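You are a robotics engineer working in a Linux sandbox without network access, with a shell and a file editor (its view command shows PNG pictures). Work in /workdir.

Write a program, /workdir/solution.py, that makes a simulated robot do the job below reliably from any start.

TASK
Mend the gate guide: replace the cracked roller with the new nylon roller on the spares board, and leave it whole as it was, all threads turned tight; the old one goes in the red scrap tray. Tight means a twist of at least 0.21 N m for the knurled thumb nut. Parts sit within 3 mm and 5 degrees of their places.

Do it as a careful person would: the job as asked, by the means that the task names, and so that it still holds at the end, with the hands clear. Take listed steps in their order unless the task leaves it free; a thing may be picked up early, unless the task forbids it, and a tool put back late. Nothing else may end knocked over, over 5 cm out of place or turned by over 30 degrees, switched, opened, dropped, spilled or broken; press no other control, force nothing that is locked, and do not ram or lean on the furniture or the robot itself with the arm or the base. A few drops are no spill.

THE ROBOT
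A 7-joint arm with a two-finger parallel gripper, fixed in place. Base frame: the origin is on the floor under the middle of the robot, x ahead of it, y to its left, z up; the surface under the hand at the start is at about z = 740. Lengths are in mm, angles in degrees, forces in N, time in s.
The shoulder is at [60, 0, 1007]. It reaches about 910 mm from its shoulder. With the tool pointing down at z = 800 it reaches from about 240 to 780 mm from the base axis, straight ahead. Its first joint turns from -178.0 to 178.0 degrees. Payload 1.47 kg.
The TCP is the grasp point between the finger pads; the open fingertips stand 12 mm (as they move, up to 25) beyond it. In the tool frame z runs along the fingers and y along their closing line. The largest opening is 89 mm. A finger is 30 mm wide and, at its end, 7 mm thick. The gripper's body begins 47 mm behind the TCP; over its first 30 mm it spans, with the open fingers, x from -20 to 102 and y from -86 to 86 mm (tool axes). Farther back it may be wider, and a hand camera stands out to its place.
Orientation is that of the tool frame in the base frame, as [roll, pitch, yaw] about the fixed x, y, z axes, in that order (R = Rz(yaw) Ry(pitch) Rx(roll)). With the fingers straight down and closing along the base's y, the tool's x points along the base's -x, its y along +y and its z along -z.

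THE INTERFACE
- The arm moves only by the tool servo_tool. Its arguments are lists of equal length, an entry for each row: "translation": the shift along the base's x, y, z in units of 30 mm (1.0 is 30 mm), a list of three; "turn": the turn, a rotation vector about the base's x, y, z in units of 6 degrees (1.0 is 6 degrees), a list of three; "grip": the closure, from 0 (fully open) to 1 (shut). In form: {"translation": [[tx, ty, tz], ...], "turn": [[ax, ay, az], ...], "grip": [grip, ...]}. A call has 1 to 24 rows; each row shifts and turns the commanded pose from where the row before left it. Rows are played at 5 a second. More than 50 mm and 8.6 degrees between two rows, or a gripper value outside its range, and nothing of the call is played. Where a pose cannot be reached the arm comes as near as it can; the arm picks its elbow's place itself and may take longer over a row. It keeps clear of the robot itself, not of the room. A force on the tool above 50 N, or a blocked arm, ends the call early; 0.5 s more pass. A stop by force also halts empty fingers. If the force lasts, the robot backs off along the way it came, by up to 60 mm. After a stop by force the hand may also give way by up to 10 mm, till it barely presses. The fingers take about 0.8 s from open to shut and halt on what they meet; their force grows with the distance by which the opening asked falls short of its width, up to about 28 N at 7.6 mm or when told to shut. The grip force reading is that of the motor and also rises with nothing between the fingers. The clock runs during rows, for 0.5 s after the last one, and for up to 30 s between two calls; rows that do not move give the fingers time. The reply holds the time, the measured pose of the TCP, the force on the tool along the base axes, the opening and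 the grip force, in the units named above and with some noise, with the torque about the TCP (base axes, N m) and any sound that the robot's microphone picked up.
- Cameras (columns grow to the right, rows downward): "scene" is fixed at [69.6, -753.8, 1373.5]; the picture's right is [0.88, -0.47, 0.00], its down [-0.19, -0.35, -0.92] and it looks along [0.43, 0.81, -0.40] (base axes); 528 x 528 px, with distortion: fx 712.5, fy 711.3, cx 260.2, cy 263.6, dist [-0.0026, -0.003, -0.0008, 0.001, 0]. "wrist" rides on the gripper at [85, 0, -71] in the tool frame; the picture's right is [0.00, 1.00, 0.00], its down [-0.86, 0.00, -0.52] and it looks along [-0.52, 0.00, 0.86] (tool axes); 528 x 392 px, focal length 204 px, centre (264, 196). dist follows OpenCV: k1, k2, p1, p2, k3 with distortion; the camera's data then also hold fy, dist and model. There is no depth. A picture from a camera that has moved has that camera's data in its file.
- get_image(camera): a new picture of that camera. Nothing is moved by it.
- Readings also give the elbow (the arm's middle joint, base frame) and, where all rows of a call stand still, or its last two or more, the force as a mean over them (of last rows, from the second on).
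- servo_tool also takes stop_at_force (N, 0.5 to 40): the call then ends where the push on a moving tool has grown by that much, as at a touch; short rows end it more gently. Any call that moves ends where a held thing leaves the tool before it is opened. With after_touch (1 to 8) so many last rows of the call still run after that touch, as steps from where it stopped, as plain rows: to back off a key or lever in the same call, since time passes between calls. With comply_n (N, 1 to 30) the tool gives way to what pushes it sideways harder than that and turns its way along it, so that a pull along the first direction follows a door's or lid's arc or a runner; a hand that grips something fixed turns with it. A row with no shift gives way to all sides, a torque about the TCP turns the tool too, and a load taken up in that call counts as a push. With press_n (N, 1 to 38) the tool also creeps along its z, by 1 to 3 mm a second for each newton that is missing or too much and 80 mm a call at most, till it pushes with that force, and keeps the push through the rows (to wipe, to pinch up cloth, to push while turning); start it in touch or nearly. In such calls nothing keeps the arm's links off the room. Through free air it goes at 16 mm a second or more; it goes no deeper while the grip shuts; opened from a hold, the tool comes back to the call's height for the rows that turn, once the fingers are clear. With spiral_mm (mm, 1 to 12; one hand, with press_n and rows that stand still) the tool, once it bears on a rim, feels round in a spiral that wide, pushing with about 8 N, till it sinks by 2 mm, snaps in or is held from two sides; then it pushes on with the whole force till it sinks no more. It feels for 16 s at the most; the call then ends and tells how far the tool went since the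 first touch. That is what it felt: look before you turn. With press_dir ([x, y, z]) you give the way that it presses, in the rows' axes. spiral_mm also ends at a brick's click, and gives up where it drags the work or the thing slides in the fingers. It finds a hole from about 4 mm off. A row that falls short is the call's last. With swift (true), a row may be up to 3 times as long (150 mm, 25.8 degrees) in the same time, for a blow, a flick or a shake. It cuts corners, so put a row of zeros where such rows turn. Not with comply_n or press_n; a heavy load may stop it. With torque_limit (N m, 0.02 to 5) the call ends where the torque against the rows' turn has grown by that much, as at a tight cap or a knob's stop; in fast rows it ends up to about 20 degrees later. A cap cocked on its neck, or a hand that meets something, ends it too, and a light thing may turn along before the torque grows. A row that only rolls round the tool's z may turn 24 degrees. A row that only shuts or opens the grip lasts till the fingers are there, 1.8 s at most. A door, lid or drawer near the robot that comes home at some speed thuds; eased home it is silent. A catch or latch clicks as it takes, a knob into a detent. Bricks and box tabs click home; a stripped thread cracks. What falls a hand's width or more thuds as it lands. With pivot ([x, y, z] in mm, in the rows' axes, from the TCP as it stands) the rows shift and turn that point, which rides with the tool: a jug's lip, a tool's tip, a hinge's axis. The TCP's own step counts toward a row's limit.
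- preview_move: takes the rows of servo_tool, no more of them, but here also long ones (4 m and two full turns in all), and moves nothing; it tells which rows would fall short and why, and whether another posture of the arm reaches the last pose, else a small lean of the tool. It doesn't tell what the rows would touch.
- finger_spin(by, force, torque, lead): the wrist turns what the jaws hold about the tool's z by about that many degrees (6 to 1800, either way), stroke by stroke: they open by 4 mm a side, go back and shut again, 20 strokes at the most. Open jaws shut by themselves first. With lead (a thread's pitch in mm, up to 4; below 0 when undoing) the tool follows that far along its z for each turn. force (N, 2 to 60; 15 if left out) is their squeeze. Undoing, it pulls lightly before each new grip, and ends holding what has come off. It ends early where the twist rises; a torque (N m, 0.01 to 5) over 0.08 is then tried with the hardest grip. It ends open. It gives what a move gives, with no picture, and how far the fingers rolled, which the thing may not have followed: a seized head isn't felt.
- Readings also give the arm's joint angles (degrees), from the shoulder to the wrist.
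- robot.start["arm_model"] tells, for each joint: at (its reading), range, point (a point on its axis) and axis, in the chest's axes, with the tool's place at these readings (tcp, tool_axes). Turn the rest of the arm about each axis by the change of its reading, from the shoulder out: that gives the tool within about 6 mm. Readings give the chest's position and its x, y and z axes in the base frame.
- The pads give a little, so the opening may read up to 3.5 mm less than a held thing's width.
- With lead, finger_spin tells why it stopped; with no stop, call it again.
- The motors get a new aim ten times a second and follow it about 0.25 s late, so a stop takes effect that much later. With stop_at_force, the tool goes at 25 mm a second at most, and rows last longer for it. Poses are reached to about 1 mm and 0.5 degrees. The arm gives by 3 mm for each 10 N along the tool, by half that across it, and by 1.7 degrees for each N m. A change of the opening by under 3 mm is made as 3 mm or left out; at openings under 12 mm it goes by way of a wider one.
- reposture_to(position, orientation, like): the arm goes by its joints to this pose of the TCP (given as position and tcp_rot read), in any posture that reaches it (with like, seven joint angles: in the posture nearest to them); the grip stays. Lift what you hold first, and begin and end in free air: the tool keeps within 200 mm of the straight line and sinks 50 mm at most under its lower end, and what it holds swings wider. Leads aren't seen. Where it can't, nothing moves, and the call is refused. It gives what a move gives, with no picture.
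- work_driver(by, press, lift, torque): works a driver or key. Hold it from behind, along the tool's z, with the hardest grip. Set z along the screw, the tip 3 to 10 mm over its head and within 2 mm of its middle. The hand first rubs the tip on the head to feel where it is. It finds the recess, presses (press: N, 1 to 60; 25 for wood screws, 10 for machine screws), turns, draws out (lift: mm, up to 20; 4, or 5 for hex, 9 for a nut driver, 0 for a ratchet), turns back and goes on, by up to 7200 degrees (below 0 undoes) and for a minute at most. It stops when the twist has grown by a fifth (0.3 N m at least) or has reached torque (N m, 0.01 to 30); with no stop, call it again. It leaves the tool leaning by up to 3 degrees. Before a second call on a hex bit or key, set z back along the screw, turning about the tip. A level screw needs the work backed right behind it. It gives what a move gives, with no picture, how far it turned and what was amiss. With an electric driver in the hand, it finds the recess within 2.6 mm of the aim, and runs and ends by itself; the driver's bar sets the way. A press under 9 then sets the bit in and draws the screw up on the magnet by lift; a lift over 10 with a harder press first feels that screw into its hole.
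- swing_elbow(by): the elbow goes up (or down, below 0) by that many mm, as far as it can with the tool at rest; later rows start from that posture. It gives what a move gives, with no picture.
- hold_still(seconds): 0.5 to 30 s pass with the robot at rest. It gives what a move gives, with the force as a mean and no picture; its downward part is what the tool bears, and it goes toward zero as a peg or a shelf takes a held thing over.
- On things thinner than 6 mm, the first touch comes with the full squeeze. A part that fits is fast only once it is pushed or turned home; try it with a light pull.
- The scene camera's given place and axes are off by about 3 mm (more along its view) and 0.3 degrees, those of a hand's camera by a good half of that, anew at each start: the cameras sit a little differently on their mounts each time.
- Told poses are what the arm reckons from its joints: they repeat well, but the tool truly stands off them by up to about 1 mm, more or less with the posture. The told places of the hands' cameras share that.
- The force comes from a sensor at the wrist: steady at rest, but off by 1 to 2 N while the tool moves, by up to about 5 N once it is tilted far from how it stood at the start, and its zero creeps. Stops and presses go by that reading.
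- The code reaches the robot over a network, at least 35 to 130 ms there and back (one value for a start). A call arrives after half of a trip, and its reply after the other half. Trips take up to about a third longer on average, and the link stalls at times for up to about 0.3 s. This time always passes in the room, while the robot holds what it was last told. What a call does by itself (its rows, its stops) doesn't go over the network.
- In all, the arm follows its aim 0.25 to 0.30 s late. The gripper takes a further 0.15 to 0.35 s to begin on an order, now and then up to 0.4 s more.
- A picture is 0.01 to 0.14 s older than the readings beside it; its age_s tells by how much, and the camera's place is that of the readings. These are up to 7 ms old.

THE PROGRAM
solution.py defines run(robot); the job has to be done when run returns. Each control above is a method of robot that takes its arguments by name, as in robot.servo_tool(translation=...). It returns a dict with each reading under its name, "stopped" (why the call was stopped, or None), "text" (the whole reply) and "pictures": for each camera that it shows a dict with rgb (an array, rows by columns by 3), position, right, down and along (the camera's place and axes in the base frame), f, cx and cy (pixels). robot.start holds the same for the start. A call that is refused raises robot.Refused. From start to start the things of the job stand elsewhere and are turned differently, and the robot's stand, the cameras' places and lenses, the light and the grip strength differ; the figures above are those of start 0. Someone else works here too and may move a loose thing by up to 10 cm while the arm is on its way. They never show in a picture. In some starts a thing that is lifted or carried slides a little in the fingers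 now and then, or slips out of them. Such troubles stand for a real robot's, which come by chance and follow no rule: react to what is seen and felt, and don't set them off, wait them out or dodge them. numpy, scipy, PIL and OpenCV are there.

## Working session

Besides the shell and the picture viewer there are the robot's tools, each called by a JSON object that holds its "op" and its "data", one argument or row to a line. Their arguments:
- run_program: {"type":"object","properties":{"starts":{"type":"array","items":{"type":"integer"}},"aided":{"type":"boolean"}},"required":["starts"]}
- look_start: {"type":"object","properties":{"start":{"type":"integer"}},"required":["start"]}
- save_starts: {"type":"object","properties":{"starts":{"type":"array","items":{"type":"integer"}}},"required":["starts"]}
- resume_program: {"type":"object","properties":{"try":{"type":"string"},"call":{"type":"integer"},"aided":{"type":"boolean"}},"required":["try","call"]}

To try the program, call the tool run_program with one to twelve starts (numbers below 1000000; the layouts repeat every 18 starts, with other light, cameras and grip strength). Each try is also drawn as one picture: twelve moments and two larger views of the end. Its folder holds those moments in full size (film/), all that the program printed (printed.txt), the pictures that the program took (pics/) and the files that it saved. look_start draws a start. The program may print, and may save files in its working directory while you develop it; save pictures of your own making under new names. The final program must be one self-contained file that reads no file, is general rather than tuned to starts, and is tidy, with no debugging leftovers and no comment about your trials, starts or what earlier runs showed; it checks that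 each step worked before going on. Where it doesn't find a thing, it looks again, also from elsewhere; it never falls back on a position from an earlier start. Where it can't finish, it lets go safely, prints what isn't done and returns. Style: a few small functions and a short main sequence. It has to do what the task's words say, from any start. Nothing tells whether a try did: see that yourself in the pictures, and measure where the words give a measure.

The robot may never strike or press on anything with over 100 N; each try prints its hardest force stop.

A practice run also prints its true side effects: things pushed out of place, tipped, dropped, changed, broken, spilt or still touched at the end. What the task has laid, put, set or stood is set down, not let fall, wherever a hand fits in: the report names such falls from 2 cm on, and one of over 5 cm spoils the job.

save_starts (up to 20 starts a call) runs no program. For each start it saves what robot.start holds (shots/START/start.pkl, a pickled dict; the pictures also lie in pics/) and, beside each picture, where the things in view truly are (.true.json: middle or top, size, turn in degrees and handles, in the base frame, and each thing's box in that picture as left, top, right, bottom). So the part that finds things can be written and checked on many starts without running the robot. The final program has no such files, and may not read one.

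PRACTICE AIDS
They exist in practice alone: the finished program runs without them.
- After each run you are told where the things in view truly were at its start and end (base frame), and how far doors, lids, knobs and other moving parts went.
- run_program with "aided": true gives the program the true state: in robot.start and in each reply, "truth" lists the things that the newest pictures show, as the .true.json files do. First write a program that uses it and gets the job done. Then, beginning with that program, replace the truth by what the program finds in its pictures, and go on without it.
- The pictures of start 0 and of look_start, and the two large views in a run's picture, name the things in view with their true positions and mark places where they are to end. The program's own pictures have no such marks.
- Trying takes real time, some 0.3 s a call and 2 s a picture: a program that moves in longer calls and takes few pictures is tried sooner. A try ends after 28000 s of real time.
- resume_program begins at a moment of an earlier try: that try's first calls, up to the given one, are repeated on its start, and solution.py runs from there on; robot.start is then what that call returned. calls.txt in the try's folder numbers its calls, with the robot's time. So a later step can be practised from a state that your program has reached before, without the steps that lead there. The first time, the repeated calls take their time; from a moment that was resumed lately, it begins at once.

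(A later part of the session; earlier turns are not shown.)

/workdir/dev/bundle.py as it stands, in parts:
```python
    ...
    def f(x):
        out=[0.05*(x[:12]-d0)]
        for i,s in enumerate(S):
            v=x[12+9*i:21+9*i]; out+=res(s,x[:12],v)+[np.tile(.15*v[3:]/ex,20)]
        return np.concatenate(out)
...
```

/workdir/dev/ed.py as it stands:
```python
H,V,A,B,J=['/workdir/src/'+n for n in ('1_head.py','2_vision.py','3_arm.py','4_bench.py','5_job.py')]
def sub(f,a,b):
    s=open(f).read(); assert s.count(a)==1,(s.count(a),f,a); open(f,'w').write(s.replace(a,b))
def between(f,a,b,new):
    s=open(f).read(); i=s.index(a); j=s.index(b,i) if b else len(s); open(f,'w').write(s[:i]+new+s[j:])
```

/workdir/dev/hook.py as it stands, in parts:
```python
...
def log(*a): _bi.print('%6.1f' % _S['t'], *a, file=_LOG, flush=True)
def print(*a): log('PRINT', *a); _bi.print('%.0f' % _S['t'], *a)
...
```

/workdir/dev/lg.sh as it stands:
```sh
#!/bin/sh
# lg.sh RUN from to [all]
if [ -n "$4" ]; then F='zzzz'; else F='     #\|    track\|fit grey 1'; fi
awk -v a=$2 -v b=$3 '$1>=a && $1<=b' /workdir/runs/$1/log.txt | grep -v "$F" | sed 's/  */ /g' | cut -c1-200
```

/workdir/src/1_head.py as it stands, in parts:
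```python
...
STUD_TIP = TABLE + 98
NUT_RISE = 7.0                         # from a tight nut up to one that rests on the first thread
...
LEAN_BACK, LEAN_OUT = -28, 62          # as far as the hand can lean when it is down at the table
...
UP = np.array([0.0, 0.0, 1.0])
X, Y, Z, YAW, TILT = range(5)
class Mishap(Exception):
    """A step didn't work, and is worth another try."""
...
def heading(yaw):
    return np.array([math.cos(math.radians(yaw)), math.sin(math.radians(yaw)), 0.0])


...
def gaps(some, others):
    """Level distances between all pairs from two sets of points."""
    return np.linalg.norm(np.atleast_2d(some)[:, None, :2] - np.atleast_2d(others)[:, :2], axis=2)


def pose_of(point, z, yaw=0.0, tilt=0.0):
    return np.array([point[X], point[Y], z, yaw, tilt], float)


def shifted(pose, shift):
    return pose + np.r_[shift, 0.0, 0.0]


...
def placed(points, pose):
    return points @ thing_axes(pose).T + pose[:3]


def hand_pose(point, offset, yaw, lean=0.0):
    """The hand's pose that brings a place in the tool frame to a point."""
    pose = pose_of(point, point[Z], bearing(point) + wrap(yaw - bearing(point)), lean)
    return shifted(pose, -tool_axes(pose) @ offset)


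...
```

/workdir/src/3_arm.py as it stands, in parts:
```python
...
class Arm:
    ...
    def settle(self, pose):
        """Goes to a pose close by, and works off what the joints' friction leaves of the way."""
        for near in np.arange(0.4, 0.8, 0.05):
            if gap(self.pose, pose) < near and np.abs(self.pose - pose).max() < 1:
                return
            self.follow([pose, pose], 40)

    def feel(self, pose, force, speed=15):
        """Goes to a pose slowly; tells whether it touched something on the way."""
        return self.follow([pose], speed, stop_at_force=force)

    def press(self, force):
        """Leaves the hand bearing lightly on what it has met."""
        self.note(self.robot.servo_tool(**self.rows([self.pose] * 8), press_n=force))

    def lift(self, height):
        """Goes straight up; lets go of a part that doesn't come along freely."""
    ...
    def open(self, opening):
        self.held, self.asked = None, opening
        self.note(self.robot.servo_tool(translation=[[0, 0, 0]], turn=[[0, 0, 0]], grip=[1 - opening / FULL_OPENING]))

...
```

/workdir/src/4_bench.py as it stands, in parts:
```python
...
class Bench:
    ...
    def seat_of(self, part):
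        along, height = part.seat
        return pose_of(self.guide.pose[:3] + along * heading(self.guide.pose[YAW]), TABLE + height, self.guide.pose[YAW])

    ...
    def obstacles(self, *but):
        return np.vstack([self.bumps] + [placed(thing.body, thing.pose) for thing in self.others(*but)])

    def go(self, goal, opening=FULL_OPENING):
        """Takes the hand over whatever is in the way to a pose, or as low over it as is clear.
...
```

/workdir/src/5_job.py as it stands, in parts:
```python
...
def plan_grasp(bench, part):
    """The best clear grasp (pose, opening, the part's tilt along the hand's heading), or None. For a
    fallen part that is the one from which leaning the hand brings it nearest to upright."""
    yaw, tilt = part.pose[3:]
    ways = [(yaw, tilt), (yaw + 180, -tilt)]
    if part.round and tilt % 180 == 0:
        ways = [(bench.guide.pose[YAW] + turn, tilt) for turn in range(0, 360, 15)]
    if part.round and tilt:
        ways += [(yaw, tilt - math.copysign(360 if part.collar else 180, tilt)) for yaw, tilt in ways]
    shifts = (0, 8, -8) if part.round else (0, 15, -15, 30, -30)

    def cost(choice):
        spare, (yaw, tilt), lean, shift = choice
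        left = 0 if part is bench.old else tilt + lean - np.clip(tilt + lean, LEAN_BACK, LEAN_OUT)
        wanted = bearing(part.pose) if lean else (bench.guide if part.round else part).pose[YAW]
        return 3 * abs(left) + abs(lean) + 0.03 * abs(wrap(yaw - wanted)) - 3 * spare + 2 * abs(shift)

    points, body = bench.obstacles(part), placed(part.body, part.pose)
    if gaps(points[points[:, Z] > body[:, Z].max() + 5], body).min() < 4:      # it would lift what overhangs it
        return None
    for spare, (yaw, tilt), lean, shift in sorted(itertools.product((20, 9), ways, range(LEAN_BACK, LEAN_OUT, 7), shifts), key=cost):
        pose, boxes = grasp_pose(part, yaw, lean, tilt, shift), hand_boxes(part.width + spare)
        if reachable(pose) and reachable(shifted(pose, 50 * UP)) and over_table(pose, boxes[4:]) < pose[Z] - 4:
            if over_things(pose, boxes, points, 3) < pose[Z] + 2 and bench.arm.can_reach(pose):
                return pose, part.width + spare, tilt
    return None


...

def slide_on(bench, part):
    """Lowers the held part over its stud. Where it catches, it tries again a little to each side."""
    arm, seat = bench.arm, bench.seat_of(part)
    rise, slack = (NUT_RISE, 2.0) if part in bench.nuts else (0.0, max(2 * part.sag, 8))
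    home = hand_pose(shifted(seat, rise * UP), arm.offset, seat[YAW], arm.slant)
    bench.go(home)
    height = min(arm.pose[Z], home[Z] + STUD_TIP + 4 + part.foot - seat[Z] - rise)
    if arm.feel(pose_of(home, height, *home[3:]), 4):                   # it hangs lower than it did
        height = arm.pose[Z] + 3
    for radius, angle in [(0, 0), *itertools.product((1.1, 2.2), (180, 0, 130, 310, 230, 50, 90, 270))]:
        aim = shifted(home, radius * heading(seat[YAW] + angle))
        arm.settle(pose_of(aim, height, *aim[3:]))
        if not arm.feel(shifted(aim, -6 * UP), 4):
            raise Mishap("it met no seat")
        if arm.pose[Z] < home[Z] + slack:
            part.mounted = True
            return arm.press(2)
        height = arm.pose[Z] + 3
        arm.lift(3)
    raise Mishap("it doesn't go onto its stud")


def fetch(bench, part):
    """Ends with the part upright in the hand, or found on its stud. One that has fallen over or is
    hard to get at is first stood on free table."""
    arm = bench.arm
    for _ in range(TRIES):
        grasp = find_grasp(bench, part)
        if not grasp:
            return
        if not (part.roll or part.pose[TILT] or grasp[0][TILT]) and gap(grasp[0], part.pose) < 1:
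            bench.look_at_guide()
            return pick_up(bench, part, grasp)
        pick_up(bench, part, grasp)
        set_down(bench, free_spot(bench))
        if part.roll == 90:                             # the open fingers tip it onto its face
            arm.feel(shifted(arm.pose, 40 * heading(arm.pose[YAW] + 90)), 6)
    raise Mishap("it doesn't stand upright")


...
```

```bash
cd /workdir; python3 dev/rep.py runs/036_*; dev/lg.sh 036_start149 985 1130 all | grep -v "hyp\|patches\|preview" | cut -c1-175 | head -70
```

```text
036_start143 like>=0.91 (-0.1) (1.35) FIND63.4[573, 466, 760, 88, 90]/[572.0, 467.0, 760.0, 90] (-0.4) -840 (2.48) -840 (5.15) -840 (7.00) (-0.1) -830 (2.18) -830 (4.83) -650H FIND674.2[572, 466, 760, 268, 90]/[572.0, 467.0, 760.0, 90] REPOST new:1 (-0.5) spa:1 (0.20) bri:1 (-0.0) thu:1 1160 (3.05) 1043T 40 (-0.6) thu:1 1140 (2.43) 1048T 1T (-1.8) !1295.9  The gate guide is mended.!
036_start144 like>=0.86 (-0.7) (0.89) (-0.3) -980 (3.31) -980 (6.67) -534 (7.97) (0.13) -990 (3.57) -990 (6.94) -270H new:3 (-1.4) spa:1 (0.05) bri:5 (-0.2) thu:1 980 (4.14) 1000 (0.40) 202T 40 (0.10) thu:1 990 (4.08) 990 (0.81) 193T 40 (0.12) !1408.6  The gate guide is mended.!
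036_start146 like>=0.84 REPOST (-0.4) (1.34) (-0.3) -850 (3.22) -850 (5.68) -670H (-0.0) -850 (2.82) -850 (5.84) -490H new:1 (0.32) spa:1 (1.86) bri:1 (0.31) thu:1 1110 (3.69) 1084T 21T (-0.6) thu:1 1140 (3.21) 1038T 40 (-0.2) !1241.7  The gate guide is mended.!
036_start147 like>=0.88 REPOST (-0.3) (0.12) (0.38) -870 (3.26) -870 (6.01) -510H (0.13) -860 (3.10) -860 (6.13) -800 (7.75) new:1 (-0.6) spa:1 (1.17) bri:1 (0.31) thu:1 1100 (3.41) 1094T 20T (-0.6) !1036.5  put on the thumb nut: the fingers don't hold it! FIND1078.2[379, 216, 745, 0, 180]/[380.0, 216.0, 748.0, 180] FIND1107.3[365, 237, 745, 0, 180]/[366.0, 237.0, 748.0, 180] FIND1139.9[379, 212, 755, 94, 90]/[379.0, 208.0, 755.0, 90] REPOST thu:1 1110 (3.72) 1072T 40 (0.07) !1388.7  The gate guide is mended.!
036_start149 like>=0.91 (-0.6) (1.01) (-0.3) -950 (2.73) -950 (7.23) -410H (-0.0) -960 (3.56) -960 (7.12) -420H new:2 (2.90) spa:1 (1.56) bri:6 (-0.0) thu:1 1010 (3.43) 1050 (0.24) 113T 40 (0.34) !1112.7  put on the thumb nut: it doesn't go onto its stud! !1228.8  put on the thumb nut: it doesn't go onto its stud! REPOST thu:2 1010 (3.90) 1050 (0.22) 118T 20T (-0.1) !1492.9  The gate guide is mended.!
036_start152 like>=0.91 (-0.7) (-0.1) (-0.0) -830 (2.81) -830 (5.28) -718 (7.29) (1.41) -820 (4.22) -820 (6.13) -820H new:1 (0.04) spa:1 (0.61) bri:1 (0.09) thu:1 1140 (2.98) 1050T 21T (-0.9) thu:1 1150 (4.07) 1023T 40 (2.05) !1301.9  The gate guide is mended.!
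036_start154 like>=0.84 (-0.8) (0.47) (0.43) -850 (2.71) -850 (6.01) -670H (0.19) -850 (2.92) -850 (5.64) -850 (7.60) new:1 (-0.2) spa:1 (1.43) bri:1 (-0.6) thu:1 1110 (3.79) 1092T 40 (0.11) thu:1 1120 (3.53) 1050T 40 (-0.0) !1248.2  The gate guide is mended.!
036_start156 like>=0.90 (-0.4) (0.03) (-0.1) -840 (2.46) -840 (5.37) -810 (7.09) (-0.1) -800 (2.63) -800 (5.49) -610H !666.1  put on the new roller: it has moved! new:1 (0.12) spa:3 (-0.0) bri:1 (-1.3) thu:1 1130 (3.15) 1071T 40 (-0.3) thu:1 1140 (3.52) 1041T 40 (0.03) !1334.2  The gate guide is mended.!
036_start157 like>=0.90 (-1.4) (2.23) (0.44) -880 (3.28) -870 (6.62) -510H (-0.1) -880 (2.74) -880 (6.13) -700H new:1 (0.01) spa:1 (1.40) bri:1 (-0.2) thu:1 1080 (4.55) 1090 (-0.3) 1T 40 (0.16) thu:1 1090 (3.82) 1039T 40 (-0.2) !1255.3  The gate guide is mended.!
036_start158 like>=0.89 (-1.0) (-0.0) (0.16) -830 (2.24) -830 (5.34) -743 (6.71) (0.35) -830 (3.08) -830 (5.83) -830H !624.0  take off the spacer: the fingers don't hold it! !698.3  take off the spacer: it has moved! new:2 (0.11) spa:2 (0.85) bri:1 (1.34) thu:1 1140 (3.97) 1140 (-0.1) 1T 40 (-0.1) thu:1 1150 (3.68) 1036T 40 (0.13) !1425.1  The gate guide is mended.!
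036_start159 like>=0.85 (-1.0) (0.27) (0.18) -840 (2.39) -840 (5.30) -650H (0.29) -830 (3.00) -830 (5.87) -650H new:1 (0.06) spa:1 (0.53) bri:3 (1.50) thu:1 1120 (3.46) 1080T 40 (-0.1) thu:1 1130 (3.60) 1028T 40 (0.12) !1263.2  The gate guide is mended.!
036_start161 like>=0.85 REPOST (-0.3) (1.38) FIND69.8[572, 467, 760, 89, 90]/[572.0, 467.0, 760.0, 90] (0.13) -840 (2.48) -840 (5.97) -840 (7.05) (-1.3) -830 (2.96) -830 (4.67) -650H FIND695.1[572, 467, 760, 89, 90]/[572.0, 467.0, 760.0, 90] REPOST new:1 (-0.2) spa:1 (0.64) bri:1 (-0.1) thu:1 1160 (2.95) 1027T 40 (-0.4) thu:1 1140 (2.22) 1093 (-0.4) 1T 40 (-0.3) !1369.4  The gate guide is mended.!
 998.8 #334 finger 0 [171.0, -526.1, 854.6] [179.8, 0.0, 172.9] F [-0.7, -0.1, -0.5] Mz 0.01 w 44.5 j [-50, 28, 90] 113.0 the twist at the wrist rose to the torque asked for
1005.8 #335 finger 0 [171.2, -526.4, 854.5] [179.8, -0.1, 133.0] F [-0.9, -0.2, -0.5] Mz 0.02 w 44.5 j [-57, 34, 126] 40.0 
1005.8 > rise_of thumb nut[ 172.04 -526.53 838.24 -115.68 0. ]
1007.3 #336 servo_ 2 [170.8, -526.0, 877.3] [179.8, 0.0, 133.0] F [-0.7, 0.1, -0.3] Mz 0.01 w 44.5 j [-59, 32, 127] 
1010.9 #337 servo_ 15 [192.1, -485.7, 895.1] [-180.0, -0.4, -115.5] F [-0.6, 0.1, -0.3] Mz 0.01 w 88.7 j [-44, 12, 32] 
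1011.9 pic 49 close_look call 339
1011.9 fit grey 1 from [ 191.54 -485.97 746. -115.68 0. ] by [-0.28 -0.39 0. 0.08 0. ] q 0.71 
1011.9 track [ 191.69 -486.23 746. -115.66 0. ] like 0.95
1011.9 track [ 191.69 -486.23 746. -115.66 0. ] like 0.95
1011.9 fit brass 1 from [ 172.2 -526.79 838. -115.66 0. ] by [ 0. 0. -0.27 0. 0. ] q 0.80 
1011.9 fit brass 1 from [ 172.2 -526.79 842. -115.66 0. ] by [ 0. 0. -4.27 0. 0. ] q 0.80 
1011.9 fit brass 1 from [ 172.2 -526.79 846. -115.66 0. ] by [ 0. 0. -8.28 0. 0. ] q 0.80 
1011.9 < rise_of thumb nut[ 172.2 -526.79 837.72 -115.66 0. ] = 0.34 TRUTH [171.0, -526.0, 835.0] 144.0 0 cpu 0.7
1011.9 < tighten thumb nut[ 172.2 -526.79 837.72 -115.66 0. ] = None TRUTH [171.0, -526.0, 835.0] 144.0 0 cpu 2.8
1011.9 < put_on thumb nut[ 172.2 -526.79 837.72 -115.66 0. ] = None TRUTH [171.0, -526.0, 835.0] 144.0 0 cpu 8.2
1011.9 > put_on thumb nut[ 109.48 -342.74 751. -115.8 -0.1 ]
1011.9 > find thumb nut[ 109.48 -342.74 751. -115.8 -0.1 ]
1016.3 #340 servo_ 13 [44.4, -315.5, 863.1] [-179.6, -14.9, -82.0] F [-0.4, -0.2, -0.5] Mz 0.03 w 88.7 j [-54, -51, 23] 
1017.3 pic 50 examine call 342
1019.9 #343 servo_ 8 [164.2, -297.6, 864.4] [179.7, -14.9, -81.4] F [-0.7, 0.0, -0.4] Mz 0.04 w 88.7 j [-38, -44, 43] 
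1021.0 pic 51 examine call 345
1021.0 < find thumb nut[ 110.83 -342.88 751. -115.8 0. ] = None TRUTH [110.0, -343.0, 748.0] -176.0 0 cpu 3.0
1021.0 < plan_grasp thumb nut[ 110.83 -342.88 751. -115.8 0. ] = ([ 110.83 -342.88 768.67 -115.66 0. ] 50 0.00) TRUTH [110.0, -343.0, 748.0] -176.0 0 cpu 0.0
1026.4 #347 servo_ 11 [192.2, -486.6, 895.5] [180.0, 0.0, -115.9] F [-0.7, 0.0, -0.1] Mz 0.01 w 88.7 j [-52, 17, 29] 
1027.4 pic 52 close_look call 349
1027.4 fit grey 1 from [ 191.69 -486.23 746. -115.66 0. ] by [-0.64 -0.02 0. 0.05 0. ] q 0.70 
1027.4 track [ 191.5 -486.02 746. -115.7 0. ] like 0.95
1027.4 track [ 191.5 -486.02 746. -115.7 0. ] like 0.95
1027.4 > pick_up thumb nut[ 110.83 -342.88 751. -115.8 0. ]
1030.9 #350 servo_ 11 [110.4, -343.4, 788.0] [-179.9, -0.1, -115.4] F [-0.9, -0.1, -0.3] Mz 0.01 w 49.6 j [-60, -7, 39] 
1032.0 pic 53 pick_up call 352
1032.0 fit brass 1 from [ 110.83 -342.88 751. -115.8 0. ] by [-0.28 0.63 0. 0. 0. ] q 0.72 
1033.1 #353 servo_ 2 [111.2, -342.0, 788.5] [-179.9, -0.1, -115.4] F [-0.9, -0.2, -0.3] Mz 0.01 w 49.6 j [-60, -8, 40] 
1034.1 #354 servo_ 2 [110.2, -343.5, 788.2] [-179.9, -0.1, -115.9] F [-0.7, 0.0, -0.3] Mz 0.01 w 49.6 j [-60, -7, 40] 
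1035.0 #355 servo_ 2 [111.2, -342.8, 787.5] [179.7, 0.3, -115.9] F [-0.6, -0.2, -0.2] Mz 0.01 w 49.6 j [-60, -6, 39] 
1036.4 #356 servo_ 4 5 [110.3, -342.9, 768.9] [-179.9, 0.0, -115.4] F [-0.6, 0.1, -0.3] Mz 0.02 w 49.6 j [-59, 8, 28] 
1038.1 #357 servo_ 1 [110.4, -342.9, 769.0] [-179.9, -0.1, -115.4] F [-0.6, -0.1, 0.3] Mz 0.01 w 29.6 j [-59, 8, 28] 
1038.1 < pick_up thumb nut[ 110.83 -342.88 751. -115.8 0. ] = None TRUTH [110.0, -343.0, 748.0] -176.0 1 cpu 0.5
1038.1 > slide_on thumb nut[ 110.83 -342.88 751. -115.8 0. ]
1040.0 #358 servo_ 5 9 [110.5, -343.1, 791.0] [-179.9, 0.0, -115.4] F [-0.8, -0.2, -1.0] Mz 0.01 w 29.6 j [-65, -11, 42] 
1042.9 #359 servo_ 12 [211.7, -445.5, 880.1] [179.6, -0.4, -115.8] F [-0.8, -0.1, -1.0] Mz 0.01 w 29.6 j [-59, 13, 35] 
1044.3 #360 servo_ 4 4 [210.5, -445.3, 870.9] [-180.0, 0.0, -115.8] F [-0.9, 0.0, -0.9] Mz 0.01 w 29.6 j [-58, 15, 34] 
1045.3 #361 servo_ 2 [210.5, -445.2, 870.7] [-180.0, 0.0, -115.8] F [-0.8, 0.1, -0.8] Mz 0.01 w 29.6 j [-58, 15, 34] 
1046.3 #362 servo_ 2 [212.2, -445.7, 871.4] [-179.7, -0.4, -115.3] F [-0.8, 0.1, -1.0] Mz 0.02 w 29.6 j [-58, 15, 33] 
1047.3 #363 servo_ 2 [210.7, -445.8, 871.2] [-180.0, 0.0, -115.8] F [-0.9, -0.1, -0.9] Mz 0.01 w 29.6 j [-58, 15, 33] 
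1048.4 #364 servo_ 5 4 [210.3, -445.6, 867.8] [180.0, -0.1, -115.9] F [-0.9, 0.3, -0.5] Mz 0.01 w 29.6 j [-60, 17, 32] stopped in row 3: the force on the tool changed by as mu
1049.2 #365 servo_ 1 9 [210.6, -445.8, 870.9] [-180.0, 0.0, -115.8] F [-0.8, -0.1, -0.8] Mz 0.01 w 29.6 j [-60, 16, 33] 
1050.2 #366 servo_ 2 [211.3, -444.5, 870.8] [-180.0, 0.0, -115.8] F [-0.8, -0.1, -0.8] Mz 0.01 w 29.6 j [-60, 16, 33] 
1051.3 #367 servo_ 5 4 [211.0, -445.0, 867.4] [-180.0, -0.1, -115.9] F [-1.7, 0.0, -0.7] Mz 0.01 w 29.6 j [-60, 17, 32] stopped in row 3: the force on the tool changed by as m
1052.1 #368 servo_ 1 9 [210.6, -444.9, 871.2] [-180.0, 0.0, -115.8] F [-0.9, 0.1, -0.9] Mz 0.01 w 29.6 j [-60, 16, 33] 
1053.1 #369 servo_ 2 [211.2, -446.2, 870.5] [-180.0, 0.0, -115.8] F [-0.7, 0.1, -0.7] Mz 0.02 w 29.6 j [-60, 16, 32] 
1054.1 #370 servo_ 2 [210.4, -447.6, 870.2] [-180.0, 0.0, -115.8] F [-0.8, 0.1, -0.8] Mz 0.01 w 29.6 j [-60, 17, 32] 
1055.1 #371 servo_ 2 [209.8, -446.4, 869.9] [180.0, 0.0, -115.3] F [-0.8, 0.0, -0.9] Mz 0.01 w 29.6 j [-60, 16, 32] 
1056.1 #372 servo_ 2 [211.0, -446.0, 870.8] [180.0, -0.7, -115.8] F [-0.9, 0.1, -0.9] Mz 0.02 w 29.6 j [-60, 16, 33] 
1057.0 #373 servo_ 2 [210.1, -446.5, 870.6] [-180.0, 0.0, -115.8] F [-0.8, -0.1, -0.9] Mz 0.01 w 29.6 j [-60, 16, 32] 
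1058.2 #374 servo_ 5 4 [210.6, -446.2, 867.9] [-180.0, 0.0, -115.8] F [-0.5, 0.2, -0.2] Mz 0.01 w 29.6 j [-59, 17, 32] stopped in row 3: the force on the tool changed by as mu
1059.0 #375 servo_ 1 9 [210.4, -446.4, 870.8] [-180.0, 0.0, -115.8] F [-0.8, 0.1, -0.9] Mz 0.01 w 29.6 j [-60, 16, 32] 
1060.0 #376 servo_ 2 [211.6, -446.0, 870.8] [-180.0, 0.0, -115.8] F [-0.8, 0.1, -1.0] Mz 0.01 w 29.6 j [-60, 16, 33] 
1061.0 #377 servo_ 2 [212.2, -444.6, 871.3] [-180.0, 0.0, -115.3] F [-0.8, 0.0, -0.8] Mz 0.01 w 29.6 j [-60, 16, 32] 
1061.9 #378 servo_ 2 [212.4, -445.7, 871.2] [180.0, 0.0, -115.8] F [-0.8, -0.1, -0.8] Mz 0.01 w 29.6 j [-60, 16, 33] 
1063.1 #379 servo_ 5 4 [211.1, -445.6, 865.5] [180.0, 0.0, -115.8] F [-1.0, -0.1, -4.7] Mz 0.02 w 29.6 j [-59, 17, 32] stopped in row 3: the force on the tool changed by as mu
1063.9 #380 servo_ 1 9 [212.4, -446.1, 870.9] [180.0, 0.0, -115.8] F [-0.7, -0.1, -0.8] Mz 0.02 w 29.6 j [-60, 16, 33] 
1064.9 #381 servo_ 2 [210.1, -445.5, 868.3] [180.0, 0.0, -115.8] F [-0.9, 0.1, -0.9] Mz 0.01 w 29.6 j [-60, 16, 32] 
1065.9 #382 servo_ 2 [209.3, -445.8, 868.6] [-180.0, -0.6, -115.8] F [0.5, 0.8, -0.1] Mz 0.01 w 29.6 j [-60, 16, 33] 
1066.8 #383 servo_ 2 [210.3, -446.4, 868.3] [-180.0, 0.1, -115.8] F [-0.9, 0.1, -0.9] Mz 0.01 w 29.6 j [-59, 17, 32] 
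1067.8 #384 servo_ 2 [209.3, -445.9, 868.2] [-179.9, 0.1, -115.3] F [-0.2, 0.0, -0.2] Mz 0.01 w 29.6 j [-59, 16, 32] 
1069.0 #385 servo_ 4 4 [210.6, -445.4, 865.7] [179.8, -0.2, -115.7] F [1.6, 0.6, 0.3] Mz 0.02 w 29.6 j [-59, 17, 32] stopped in row 3: the force on the tool changed by as much
1069.8 #386 servo_ 1 9 [209.5, -445.8, 868.2] [179.8, -0.3, -115.8] F [-0.5, 0.0, 0.0] Mz 0.01 w 29.6 j [-60, 16, 33] 
1070.8 #387 servo_ 2 [210.1, -444.4, 869.3] [-179.6, -0.3, -115.3] F [-0.8, 0.0, -0.8] Mz 0.02 w 29.6 j [-60, 16, 32] 
1072.1 #388 servo_ 5 4 [210.6, -444.9, 865.8] [-179.9, 0.1, -115.6] F [-0.8, 0.1, 0.1] Mz 0.02 w 29.6 j [-59, 17, 32] stopped in row 4: the force on the tool changed by as muc
```

```bash
cd /workdir && for r in "1072 1116" "1116 1232" "1232 1290"; do dev/lg.sh 036_start149 $r all | grep "servo_ [0-9]* 4 .*stopped\|PRINT\|slide_on\|< find\|track\|< set_down\|repost\|< pick" | cut -c1-150; done; grep -h "slide_on thumb" -A14 runs/036_start1[45][47]/log.txt | grep "servo_ [0-9]* 4 .*stopped\|pick_up" | sed 's/  */ /g' | cut -c1-120
```

```text
1072.1 #388 servo_ 5 4 [210.6, -444.9, 865.8] [-179.9, 0.1, -115.6] F [-0.8, 0.1, 0.1] Mz 0.02 w 29.6 j [-59, 17, 32] stopped in row 4: the force on t
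1074.8 #391 servo_ 5 4 [210.9, -446.6, 868.2] [179.7, -0.2, -115.6] F [-1.0, 0.4, -0.2] Mz 0.01 w 29.6 j [-59, 16, 32] stopped in row 2: the force on 
1078.8 #395 servo_ 5 4 [211.6, -445.9, 867.9] [-179.9, 0.1, -115.6] F [-1.1, 0.4, 0.3] Mz 0.02 w 29.6 j [-59, 17, 32] stopped in row 3: the force on t
1082.9 #399 servo_ 5 4 [210.3, -445.1, 865.6] [179.7, -0.2, -115.6] F [-0.5, 0.2, 0.4] Mz 0.02 w 29.6 j [-59, 16, 32] stopped in row 4: the force on t
1088.8 #405 servo_ 4 4 [212.1, -443.9, 868.1] [-180.0, -0.2, -115.8] F [-0.8, -0.1, -0.7] Mz 0.02 w 29.6 j [-59, 16, 33] stopped in row 3: the force o
1091.7 #408 servo_ 5 4 [210.2, -447.3, 869.4] [-180.0, -0.2, -115.8] F [-0.8, 0.1, 0.2] Mz 0.02 w 29.6 j [-59, 16, 32] stopped in row 3: the force on 
1094.7 #411 servo_ 6 4 [212.4, -445.4, 868.2] [179.9, -0.2, -115.9] F [-2.6, 0.4, 1.0] Mz 0.02 w 29.6 j [-59, 16, 33] stopped in row 4: the force on t
1097.6 #414 servo_ 5 4 [208.8, -446.5, 869.4] [-180.0, -0.2, -115.3] F [-0.8, 0.1, 0.2] Mz 0.02 w 29.6 j [-59, 16, 32] stopped in row 3: the force on 
1101.7 #418 servo_ 6 4 [210.1, -444.3, 868.3] [-179.7, -0.4, -115.8] F [-1.0, 0.1, -0.7] Mz 0.01 w 29.6 j [-59, 16, 33] stopped in row 4: the force on
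1104.6 #421 servo_ 5 4 [211.5, -447.7, 869.1] [-180.0, 0.0, -115.8] F [-0.7, 0.4, 0.5] Mz 0.01 w 29.6 j [-58, 17, 32] stopped in row 3: the force on t
1107.6 #424 servo_ 6 4 [212.4, -446.7, 869.1] [-180.0, 0.0, -115.8] F [-0.7, 0.2, 0.3] Mz 0.01 w 29.6 j [-58, 16, 33] stopped in row 3: the force on t
1111.8 #428 servo_ 6 4 [210.1, -444.8, 865.6] [-179.9, 0.0, -115.8] F [-0.3, -0.2, -0.2] Mz 0.03 w 29.6 j [-58, 16, 32] stopped in row 5: the force on
1112.7 PRINT put on the thumb nut: it doesn't go onto its stud
1121.0 < set_down [ 110.51 -343.07 769. -115.7 0.1 ] = None cpu 0.3
1136.9 < find thumb nut[ 111.05 -342.78 751. -115.5 0. ] = None TRUTH [110.0, -342.0, 748.0] -174.0 0 cpu 2.9
1143.5 track [ 192.21 -485.51 746. -115.56 0. ] like 0.95
1143.5 track [ 192.21 -485.51 746. -115.56 0. ] like 0.95
1155.4 < pick_up thumb nut[ 111.05 -342.78 751. -115.5 0. ] = None TRUTH [111.0, -343.0, 748.0] -173.0 0 cpu 0.5
1155.4 > slide_on thumb nut[ 111.05 -342.78 751. -115.5 0. ]
1162.7 #464 servo_ 5 4 [211.1, -444.0, 867.4] [-179.6, -0.1, -115.4] F [-2.1, 0.4, -0.6] Mz 0.01 w 29.6 j [-65, 21, 29] stopped in row 3: the force on
1167.7 #469 servo_ 5 4 [212.5, -444.9, 869.1] [179.8, -0.1, -115.3] F [-0.3, 0.0, -0.2] Mz 0.01 w 29.6 j [-65, 20, 30] stopped in row 3: the force on 
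1170.7 #472 servo_ 5 4 [212.3, -445.6, 868.2] [179.9, 0.2, -115.8] F [-0.7, 0.7, 0.0] Mz 0.01 w 29.6 j [-65, 21, 29] stopped in row 3: the force on th
1173.7 #475 servo_ 5 4 [211.8, -444.1, 866.2] [-179.9, -0.1, -115.4] F [-1.4, -0.3, 0.0] Mz 0.02 w 29.6 j [-65, 20, 29] stopped in row 3: the force on
1177.6 #479 servo_ 4 4 [211.1, -444.6, 866.3] [-179.8, -0.1, -115.4] F [-0.3, 0.6, 0.7] Mz 0.0 w 29.6 j [-65, 20, 29] stopped in row 3: the force on t
1187.4 #489 servo_ 4 4 [211.5, -444.9, 866.1] [179.8, 0.2, -115.9] F [-0.8, 0.0, 0.1] Mz 0.01 w 29.6 j [-64, 21, 30] stopped in row 3: the force on th
1191.2 #493 servo_ 4 4 [212.0, -445.6, 868.2] [-179.7, 0.2, -115.9] F [-0.8, 0.1, -0.5] Mz 0.0 w 29.6 j [-64, 21, 30] stopped in row 2: the force on t
1193.2 #495 servo_ 5 4 [212.0, -445.0, 866.0] [179.7, 0.2, -115.4] F [-0.6, 0.6, 0.2] Mz -0.01 w 29.6 j [-64, 21, 29] stopped in row 4: the force on t
1197.2 #499 servo_ 5 4 [211.2, -444.4, 866.2] [179.9, -0.1, -115.4] F [-0.6, 0.3, 0.3] Mz 0.01 w 29.6 j [-64, 20, 29] stopped in row 3: the force on t
1201.2 #503 servo_ 5 4 [211.4, -443.9, 866.6] [-179.6, -0.1, -115.5] F [-1.6, -2.9, 0.0] Mz 0.01 w 29.6 j [-65, 20, 30] stopped in row 4: the force on
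1205.2 #507 servo_ 5 4 [210.6, -446.7, 869.3] [179.9, 0.1, -115.5] F [-0.7, 0.0, -0.2] Mz 0.01 w 29.6 j [-64, 20, 29] stopped in row 2: the force on t
1210.3 #512 servo_ 6 4 [211.8, -444.6, 866.1] [-179.6, -0.1, -115.6] F [-3.0, -1.2, -3.9] Mz 0.0 w 29.6 j [-64, 20, 30] stopped in row 4: the force on
1213.1 #515 servo_ 4 4 [209.9, -444.3, 866.2] [-179.9, 0.4, -115.4] F [1.7, 0.7, -4.8] Mz 0.01 w 29.6 j [-64, 20, 29] stopped in row 2: the force on t
1216.0 #518 servo_ 4 4 [210.5, -443.5, 866.3] [179.8, 0.0, -115.9] F [-0.6, 0.1, 0.7] Mz 0.01 w 29.6 j [-64, 20, 30] stopped in row 3: the force on th
1221.7 #524 servo_ 5 4 [212.3, -447.1, 869.9] [-179.9, 0.0, -115.5] F [-0.7, 0.3, 0.7] Mz 0.01 w 29.6 j [-64, 20, 30] stopped in row 2: the force on t
1224.7 #527 servo_ 6 4 [213.0, -446.0, 869.7] [179.7, 0.0, -115.5] F [-1.0, 0.1, 0.1] Mz 0.0 w 29.6 j [-64, 19, 30] stopped in row 3: the force on the
1227.9 #530 servo_ 6 4 [209.9, -443.9, 866.3] [179.7, 0.0, -115.5] F [-0.6, -0.5, 0.7] Mz 0.03 w 29.6 j [-64, 19, 30] stopped in row 4: the force on t
1228.8 PRINT put on the thumb nut: it doesn't go onto its stud
1236.9 < set_down [ 110.64 -342.79 769.3 -115.56 0. ] = None cpu 0.3
1243.7 #539 repost 0 [164.9, -386.2, 1069.9] [179.9, 0.1, -115.7] F [-0.7, -0.2, 0.2] Mz 0.01 w 88.7 j [2, 0, 40] 
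1260.0 < find thumb nut[ 111.68 -341.72 751. -115.6 0. ] = None TRUTH [111.0, -341.0, 748.0] -174.0 0 cpu 2.5
1266.3 track [ 192.01 -484.6 746. -115.12 0. ] like 0.95
1266.3 track [ 192.01 -484.6 746. -115.12 0. ] like 0.95
1275.0 < pick_up thumb nut[ 111.68 -341.72 751. -115.6 0. ] = None TRUTH [111.0, -342.0, 748.0] -174.0 1 cpu 0.3
1275.0 > slide_on thumb nut[ 111.68 -341.72 751. -115.6 0. ]
1284.8 #567 servo_ 5 4 [210.2, -443.7, 864.1] [179.7, -0.1, -115.2] F [-1.3, 1.1, -0.6] Mz 0.01 w 29.6 j [6, -2, 45] stopped in row 4: the force on th
```

```bash
cd /workdir && cat > dev/ins.py <<'E'
import sys,re
for run in sys.argv[1:]:
    out=[]; z=None; on=False
    for l in open(run+'/log.txt'):
        m=re.search(r'#\d+ servo_ (\d+) (\S*) ?(\[.*?\]) (\[.*?\]) F (\[.*?\])',l)
        if m:
            p=eval(m.group(3)); F=eval(m.group(5))
            if on and m.group(2)=='4' and 'stopped' in l: out.append('%.1f(%.0f)'%(p[2]-z0-94,F[2]))
            if on and m.group(1)=='8' and not m.group(2): out.append('P%.1f'%(p[2]-z0-94))
            z=p[2]
        if '> slide_on thumb' in l: on=True; z0=z; out.append('|')
        if '< slide_on' in l or 'PRINT' in l: on=False
    print(run.split('/')[-1],' '.join(out))
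E
python3 dev/ins.py runs/036_* runs/028_* | cut -c1-420; dev/lg.sh 036_start149 1275 1300 all | cut -c1-150
```

```text
036_start143 
036_start144 
036_start146 
036_start147 
036_start149 
036_start152 
036_start154 
036_start156 
036_start157 
036_start158 
036_start159 
036_start161 
028_start101 
028_start112 
028_start114 
028_start138 
028_start36 
028_start37 
028_start41 
028_start43 
028_start45 
028_start46 
028_start52 
028_start53 
1275.0 #561 servo_ 1 [111.0, -341.9, 768.0] [179.8, -0.2, -115.6] F [-0.7, -0.1, 0.1] Mz 0.01 w 29.6 j [3, -1, 35] 
1275.0 < pick_up thumb nut[ 111.68 -341.72 751. -115.6 0. ] = None TRUTH [111.0, -342.0, 748.0] -174.0 1 cpu 0.3
1275.0 > slide_on thumb nut[ 111.68 -341.72 751. -115.6 0. ]
1276.9 #562 servo_ 5 9 [111.4, -341.9, 790.2] [179.8, -0.2, -115.6] F [-0.9, -0.1, -0.4] Mz 0.0 w 29.6 j [3, 0, 35] 
1280.1 #563 servo_ 13 [211.0, -444.1, 879.1] [-179.9, -0.5, -115.2] F [-0.9, 0.1, -0.5] Mz 0.01 w 29.6 j [6, -1, 45] 
1281.5 #564 servo_ 4 4 [210.5, -444.7, 870.3] [-179.8, 0.2, -115.2] F [-0.9, 0.0, -0.2] Mz 0.0 w 29.6 j [6, -1, 44] 
1282.4 #565 servo_ 2 [211.6, -444.3, 869.9] [-179.9, -0.5, -114.7] F [-0.8, 0.0, -0.4] Mz 0.01 w 29.6 j [6, -1, 45] 
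1283.4 #566 servo_ 2 [210.6, -444.6, 869.5] [179.7, -0.1, -115.2] F [-0.8, 0.1, -0.6] Mz 0.01 w 29.6 j [6, -1, 45] 
1284.8 #567 servo_ 5 4 [210.2, -443.7, 864.1] [179.7, -0.1, -115.2] F [-1.3, 1.1, -0.6] Mz 0.01 w 29.6 j [6, -2, 45] stopped in row 4: the force on th
1285.5 #568 servo_ 1 9 [211.1, -443.8, 867.8] [-179.6, -0.1, -115.2] F [-0.8, -0.2, -0.6] Mz 0.0 w 29.6 j [6, -1, 44] 
1286.5 #569 servo_ 2 [211.2, -443.7, 867.6] [180.0, -0.5, -115.2] F [-0.7, -0.1, -0.7] Mz 0.01 w 29.6 j [6, -1, 45] 
1287.5 #570 servo_ 2 [211.1, -442.8, 866.2] [179.7, -0.1, -115.2] F [-0.8, 0.0, -0.5] Mz 0.01 w 29.6 j [6, -1, 45] 
1288.5 #571 servo_ 2 [211.1, -443.8, 867.2] [-179.6, -0.1, -115.2] F [-0.8, 0.1, -0.6] Mz 0.01 w 29.6 j [6, -1, 44] 
1289.5 #572 servo_ 2 [211.9, -443.1, 867.5] [179.7, -0.1, -114.7] F [-0.9, -0.1, -0.3] Mz 0.01 w 29.6 j [6, -1, 45] 
1290.7 #573 servo_ 4 4 [210.7, -443.1, 862.5] [179.6, -0.3, -115.2] F [-1.6, 0.7, -2.1] Mz 0.01 w 29.6 j [6, -2, 45] stopped in row 3: the force on th
1292.9 #574 servo_ 8 [211.5, -442.7, 862.9] [-179.5, -0.2, -115.1] F [-1.3, 0.0, -0.5] Mz 0.01 w 29.6 j [6, -1, 44] 
1292.9 < slide_on thumb nut[ 211.69 -442.29 845.9 -115.1 -0. ] = None TRUTH [212.0, -443.0, 843.0] -173.0 1 cpu 0.3
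1292.9 > tighten thumb nut[ 211.69 -442.29 845.9 -115.1 -0. ]
```

```bash
cd /workdir && sed -i "s/    for l in open(run+'\/log.txt'):/    for l in open(run+'\/log.txt'):\n        l=re.sub(' +',' ',l)/" dev/ins.py && python3 dev/ins.py runs/036_* runs/028_* | cut -c1-420
```

```text
036_start143 | -0.1(1) P-0.1 | 0.2(1) P0.1
036_start144 | 0.6(-0) P0.6 | 0.3(-0) P0.3
036_start146 | 0.4(-0) P0.2 | 0.4(-1) P0.4
036_start147 | 0.5(0) P0.5 | | 0.6(0) P0.6
036_start149 | 0.2(0) P0.2 | 4.8(-0) 4.4(-1) 4.9(-0) 2.5(-5) 2.7(0) 2.8(0) 5.2(-0) 4.9(0) 2.6(0) 5.1(-1) 6.4(0) 5.2(1) 6.4(0) 5.3(-1) 6.1(0) 6.1(0) 2.6(-0) | 4.1(-1) 5.8(-0) 4.9(0) 2.9(0) 3.0(1) 2.8(0) 4.9(-0) 2.7(0) 2.9(0) 3.3(0) 6.0(-0) 2.8(-4) 2.9(-5) 3.0(1) 6.6(1) 6.4(0) 3.0(1) | 2.1(-1) 0.5(-2) P0.9
036_start152 | 0.7(0) P0.7 | 0.2(-1) P0.2
036_start154 | 0.5(0) P0.5 | 0.4(-0) P0.3
036_start156 | 0.1(1) P0.1 | -0.1(-0) P-0.1
036_start157 | 0.5(0) P0.5 | 0.3(0) P0.3
036_start158 | 0.6(-3) P2.0 | 0.6(1) P0.6
036_start159 | 0.9(-1) P0.9 | 0.4(-0) P0.4
036_start161 | 0.3(-1) P0.3 | 0.7(-1) P0.7
028_start101 | 0.6(-0) | 0.0(-0)
028_start112 | 0.2(0) | 0.2(0)
028_start114 | 0.3(1) | 2.4(-0) -0.2(0)
028_start138 | 0.3(0) | 0.6(1)
028_start36 | 0.2(1) | 0.1(1)
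028_start37 | 0.3(1) | 0.5(1)
028_start41 | 2.0(0) | 0.1(-0)
028_start43 | 0.0(-4) | | 0.4(0) | 0.1(1)
028_start45 | 1.9(-1) | 0.4(0)
028_start46 | 0.4(0) | 0.1(1)
028_start52 | 0.2(-0) | -0.2(0)
028_start53 
```

```bash
cd /workdir && cp solution.py /tmp/main.py && cat > solution.py <<'E'
def run(robot):
    def show(t,r): print(t, r['position'], r['tcp_rot'], r['wrist_force'], r['moment'], r['gripper_width'], r['stopped'])
    def truth():
        r=robot.get_image(camera='wrist'); print([(t['name'][:12],t['centre'],t['tilt']) for t in r['truth'] if 'nut' in t['name'] or 'base' in t['name']])
    show('start',robot.start); truth()
    for f in (2,5,8,12):
        show('press %d'%f, robot.servo_tool(translation=[[0,0,0]]*10, turn=[[0,0,0]]*10, grip=[1]*10, press_n=f))
    truth()
    show('turn back', robot.servo_tool(translation=[[0,0,0]]*12, turn=[[0,0,1]]*12, grip=[1]*12, press_n=4))
    show('turn on', robot.servo_tool(translation=[[0,0,0]]*12, turn=[[0,0,-1]]*12, grip=[1]*12, press_n=4))
    truth()
    show('open', robot.servo_tool(translation=[[0,0,0]]*5, turn=[[0,0,0]]*5, grip=[0.5]*5))
    truth()
E
```

```text
(no output)
```

{"op": "resume_program", "data": {
  "try": "036_start149",
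  "call": 399,
  "aided": true
}}

```text
start 149: the program ran to its end; ended at 1102 s after 11 calls; force stops 0; side effects: none; picture: runs/037_start149/film.png
truly, at the start (base frame, mm): gate guide base middle [190.0, -486.0, 789.0], turned -116.0 degrees; nylon roller middle [210.0, -446.0, 786.0], turned -116.0 degrees; roller spacer middle [210.0, -446.0, 812.0], turned -116.0 degrees; nylon roller middle [330.0, -583.0, 760.0], turned -148.0 degrees; roller spacer middle [170.0, -526.0, 812.0], turned -116.0 degrees; guide bridge middle [190.0, -486.0, 823.0], turned -116.0 degrees; knurled thumb nut middle [210.0, -446.0, 835.0], turned -116.0 degrees; knurled thumb nut middle [170.0, -526.0, 835.0], turned -116.0 degrees; cracked roller middle [170.0, -526.0, 786.0], turned -116.0 degrees; guide scrap top [-14.0, -527.0, 744.0], turned 171.0 degrees; red scrap tray middle [-14.0, -527.0, 757.0], turned 171.0 degrees
truly, at the end (base frame, mm): gate guide base middle [191.0, -485.0, 789.0], turned -116.0 degrees; nylon roller middle [210.0, -445.0, 786.0], turned -115.0 degrees; roller spacer middle [210.0, -445.0, 812.0], turned -115.0 degrees; nylon roller middle [172.0, -526.0, 786.0], turned -148.0 degrees; roller spacer middle [172.0, -526.0, 812.0], turned -100.0 degrees; guide bridge middle [191.0, -486.0, 823.0], turned -116.0 degrees; knurled thumb nut middle [210.0, -445.0, 842.0], turned 116.0 degrees; knurled thumb nut middle [172.0, -526.0, 835.0], turned 144.0 degrees; cracked roller middle [-13.0, -530.0, 764.0], turned -115.0 degrees; red scrap tray middle [-14.0, -527.0, 757.0], turned 171.0 degrees; leaflet middle [248.0, -750.0, 873.0], turned -180.0 degrees; spares board middle [492.0, -525.0, 747.0], turned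 175.0 degrees
start [210.3, -444.9, 865.7] [179.7, -0.2, -115.6] [-0.5, 0.2, 0.4] [0.03, -0.11, 0.02] 29.6 stopped in row 4: the force on the tool changed by as much as was asked; the commanded pose now lies on the row's line, as far along as the tool got
[('gate guide b', [191.0, -485.0, 789.0], 0), ('knurled thum', [210.0, -445.0, 842.0], 0), ('knurled thum', [172.0, -526.0, 835.0], 0)]
press 2 [210.3, -444.9, 865.7] [179.7, -0.2, -115.6] [-0.6, -0.2, 0.3] [0.0, -0.11, 0.02] 29.6 None
press 5 [210.3, -444.9, 865.7] [179.7, -0.2, -115.6] [-1.3, 2.2, 5.2] [0.07, -0.1, 0.01] 29.6 None
press 8 [210.3, -444.9, 865.7] [179.8, -0.1, -115.6] [-1.6, 3.4, 7.3] [0.07, -0.09, -0.01] 29.6 None
press 12 [210.3, -445.0, 865.7] [179.8, -0.1, -115.6] [-2.0, 4.6, 9.8] [0.1, -0.1, 0.0] 29.6 None
[('gate guide b', [191.0, -485.0, 789.0], 0), ('knurled thum', [210.0, -445.0, 842.0], 0), ('knurled thum', [172.0, -526.0, 835.0], 0)]
turn back [210.5, -444.9, 863.2] [179.9, 0.0, -44.5] [1.7, 0.8, 2.4] [0.07, -0.22, -0.33] 29.6 None
turn on [210.1, -445.0, 862.9] [-180.0, 0.1, -115.9] [0.1, 1.3, 3.6] [0.01, -0.12, 0.04] 29.6 None
[('gate guide b', [191.0, -485.0, 789.0], 0), ('knurled thum', [210.0, -445.0, 842.0], 0), ('knurled thum', [172.0, -526.0, 835.0], 0)]
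open [210.1, -445.0, 862.9] [-180.0, 0.0, -116.0] [-0.7, 0.0, -0.1] [0.01, -0.09, 0.01] 44.8 None
[('gate guide b', [191.0, -485.0, 789.0], 0), ('knurled thum', [210.0, -445.0, 842.0], 0), ('knurled thum', [172.0, -526.0, 835.0], 0)]
```

```bash
cd /workdir && cat > /tmp/e.py <<'E'
exec(open('/workdir/dev/ed.py').read())
between(J,'def slide_on(bench, part):','def fetch(bench, part):','''def slide_on(bench, part):
    """Lowers the held part over its stud. Where it catches, it tries again a little to each side."""
    arm, seat = bench.arm, bench.seat_of(part)
    rise, slack = (NUT_RISE, 2.0) if part in bench.nuts else (0.0, max(2 * part.sag, 8))
    travel = STUD_TIP + part.foot - seat[Z] - rise      # from the stud's tip down to the seat
    home = hand_pose(shifted(seat, rise * UP), arm.offset, seat[YAW], arm.slant)
    bench.go(home)
    height = min(arm.pose[Z], home[Z] + travel + 4)
    if arm.feel(pose_of(home, height, *home[3:]), 4):
        height = arm.pose[Z] + 3
    for radius, angle in [(0, 0), *itertools.product((1.1, 2.2), (180, 0, 130, 310, 230, 50, 90, 270)), (0, 0)]:
        aim = shifted(home, radius * heading(seat[YAW] + angle))
        arm.settle(pose_of(aim, height, *aim[3:]))
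        if not arm.feel(shifted(aim, -6 * UP), 4):
            raise Mishap("it met no seat")
        if arm.pose[Z] < home[Z] + slack:
            part.mounted = True
            return arm.press(2)
        home[Z] = max(home[Z], arm.pose[Z] - travel)    # it may hang lower in the fingers than it did
        height = arm.pose[Z] + 3
        arm.lift(3)
    raise Mishap("it doesn't go onto its stud")


''')
sub(J,'''    points, body = bench.obstacles(part), placed(part.body, part.pose)
    if gaps(points[points[:, Z] > body[:, Z].max() + 5], body).min() < 4:      # it would lift what overhangs it
        return None
    for spare, (yaw, tilt), lean, shift in sorted(itertools.product((20, 9), ways, range(LEAN_BACK, LEAN_OUT, 7), shifts), key=cost):
''','''    loose = bench.obstacles(part, *(thing for thing in bench.things if thing.mounted))
    points, body = bench.obstacles(part), placed(part.body, part.pose)
    if gaps(loose[loose[:, Z] > body[:, Z].max() + 5], body).min(initial=9) < 4:    # it would lift what lies on it
        return None
    choices = itertools.product((20, 9), ways, range(LEAN_BACK, LEAN_OUT, 7), shifts)
    for spare, (yaw, tilt), lean, shift in sorted(choices, key=cost):
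''')
E
python3 /tmp/e.py; awk 'length>120 {print FILENAME": "FNR": "length}' src/*.py; dev/lg.sh 035_start8 1740 4000 | grep "PRINT\|< find new\|pic .*examine" | tail -12 | cut -c1-150; cat dev/one.py
```

```text
src/2_vision.py: 206: 122
src/4_bench.py: 43: 121
src/4_bench.py: 150: 121
src/4_bench.py: 199: 127
src/4_bench.py: 231: 124
src/5_job.py: 112: 122
src/5_job.py: 336: 121
2375.1 pic 286 examine call 1205
2381.6 pic 287 examine call 1208
2385.2 pic 288 examine call 1211
2389.6 pic 289 examine call 1214
2393.0 pic 290 examine call 1217
2400.2 pic 291 examine call 1220
2403.7 pic 292 examine call 1223
2414.0 pic 293 examine call 1226
2417.4 pic 294 examine call 1229
2417.4 < find new roller[570.97 247.44 772. 619.95 90. ] = None TRUTH [570.0, 248.0, 772.0] 171.0 90 cpu 2.2
2417.4 PRINT on new roller: there is no room to take hold of it
2423.7 PRINT END False

def _run(robot):
    b = _bench(robot); ok = attempt(b, 'on', put_on, b.spacer); attempt(b, 'away', withdraw); print('END', ok)
```

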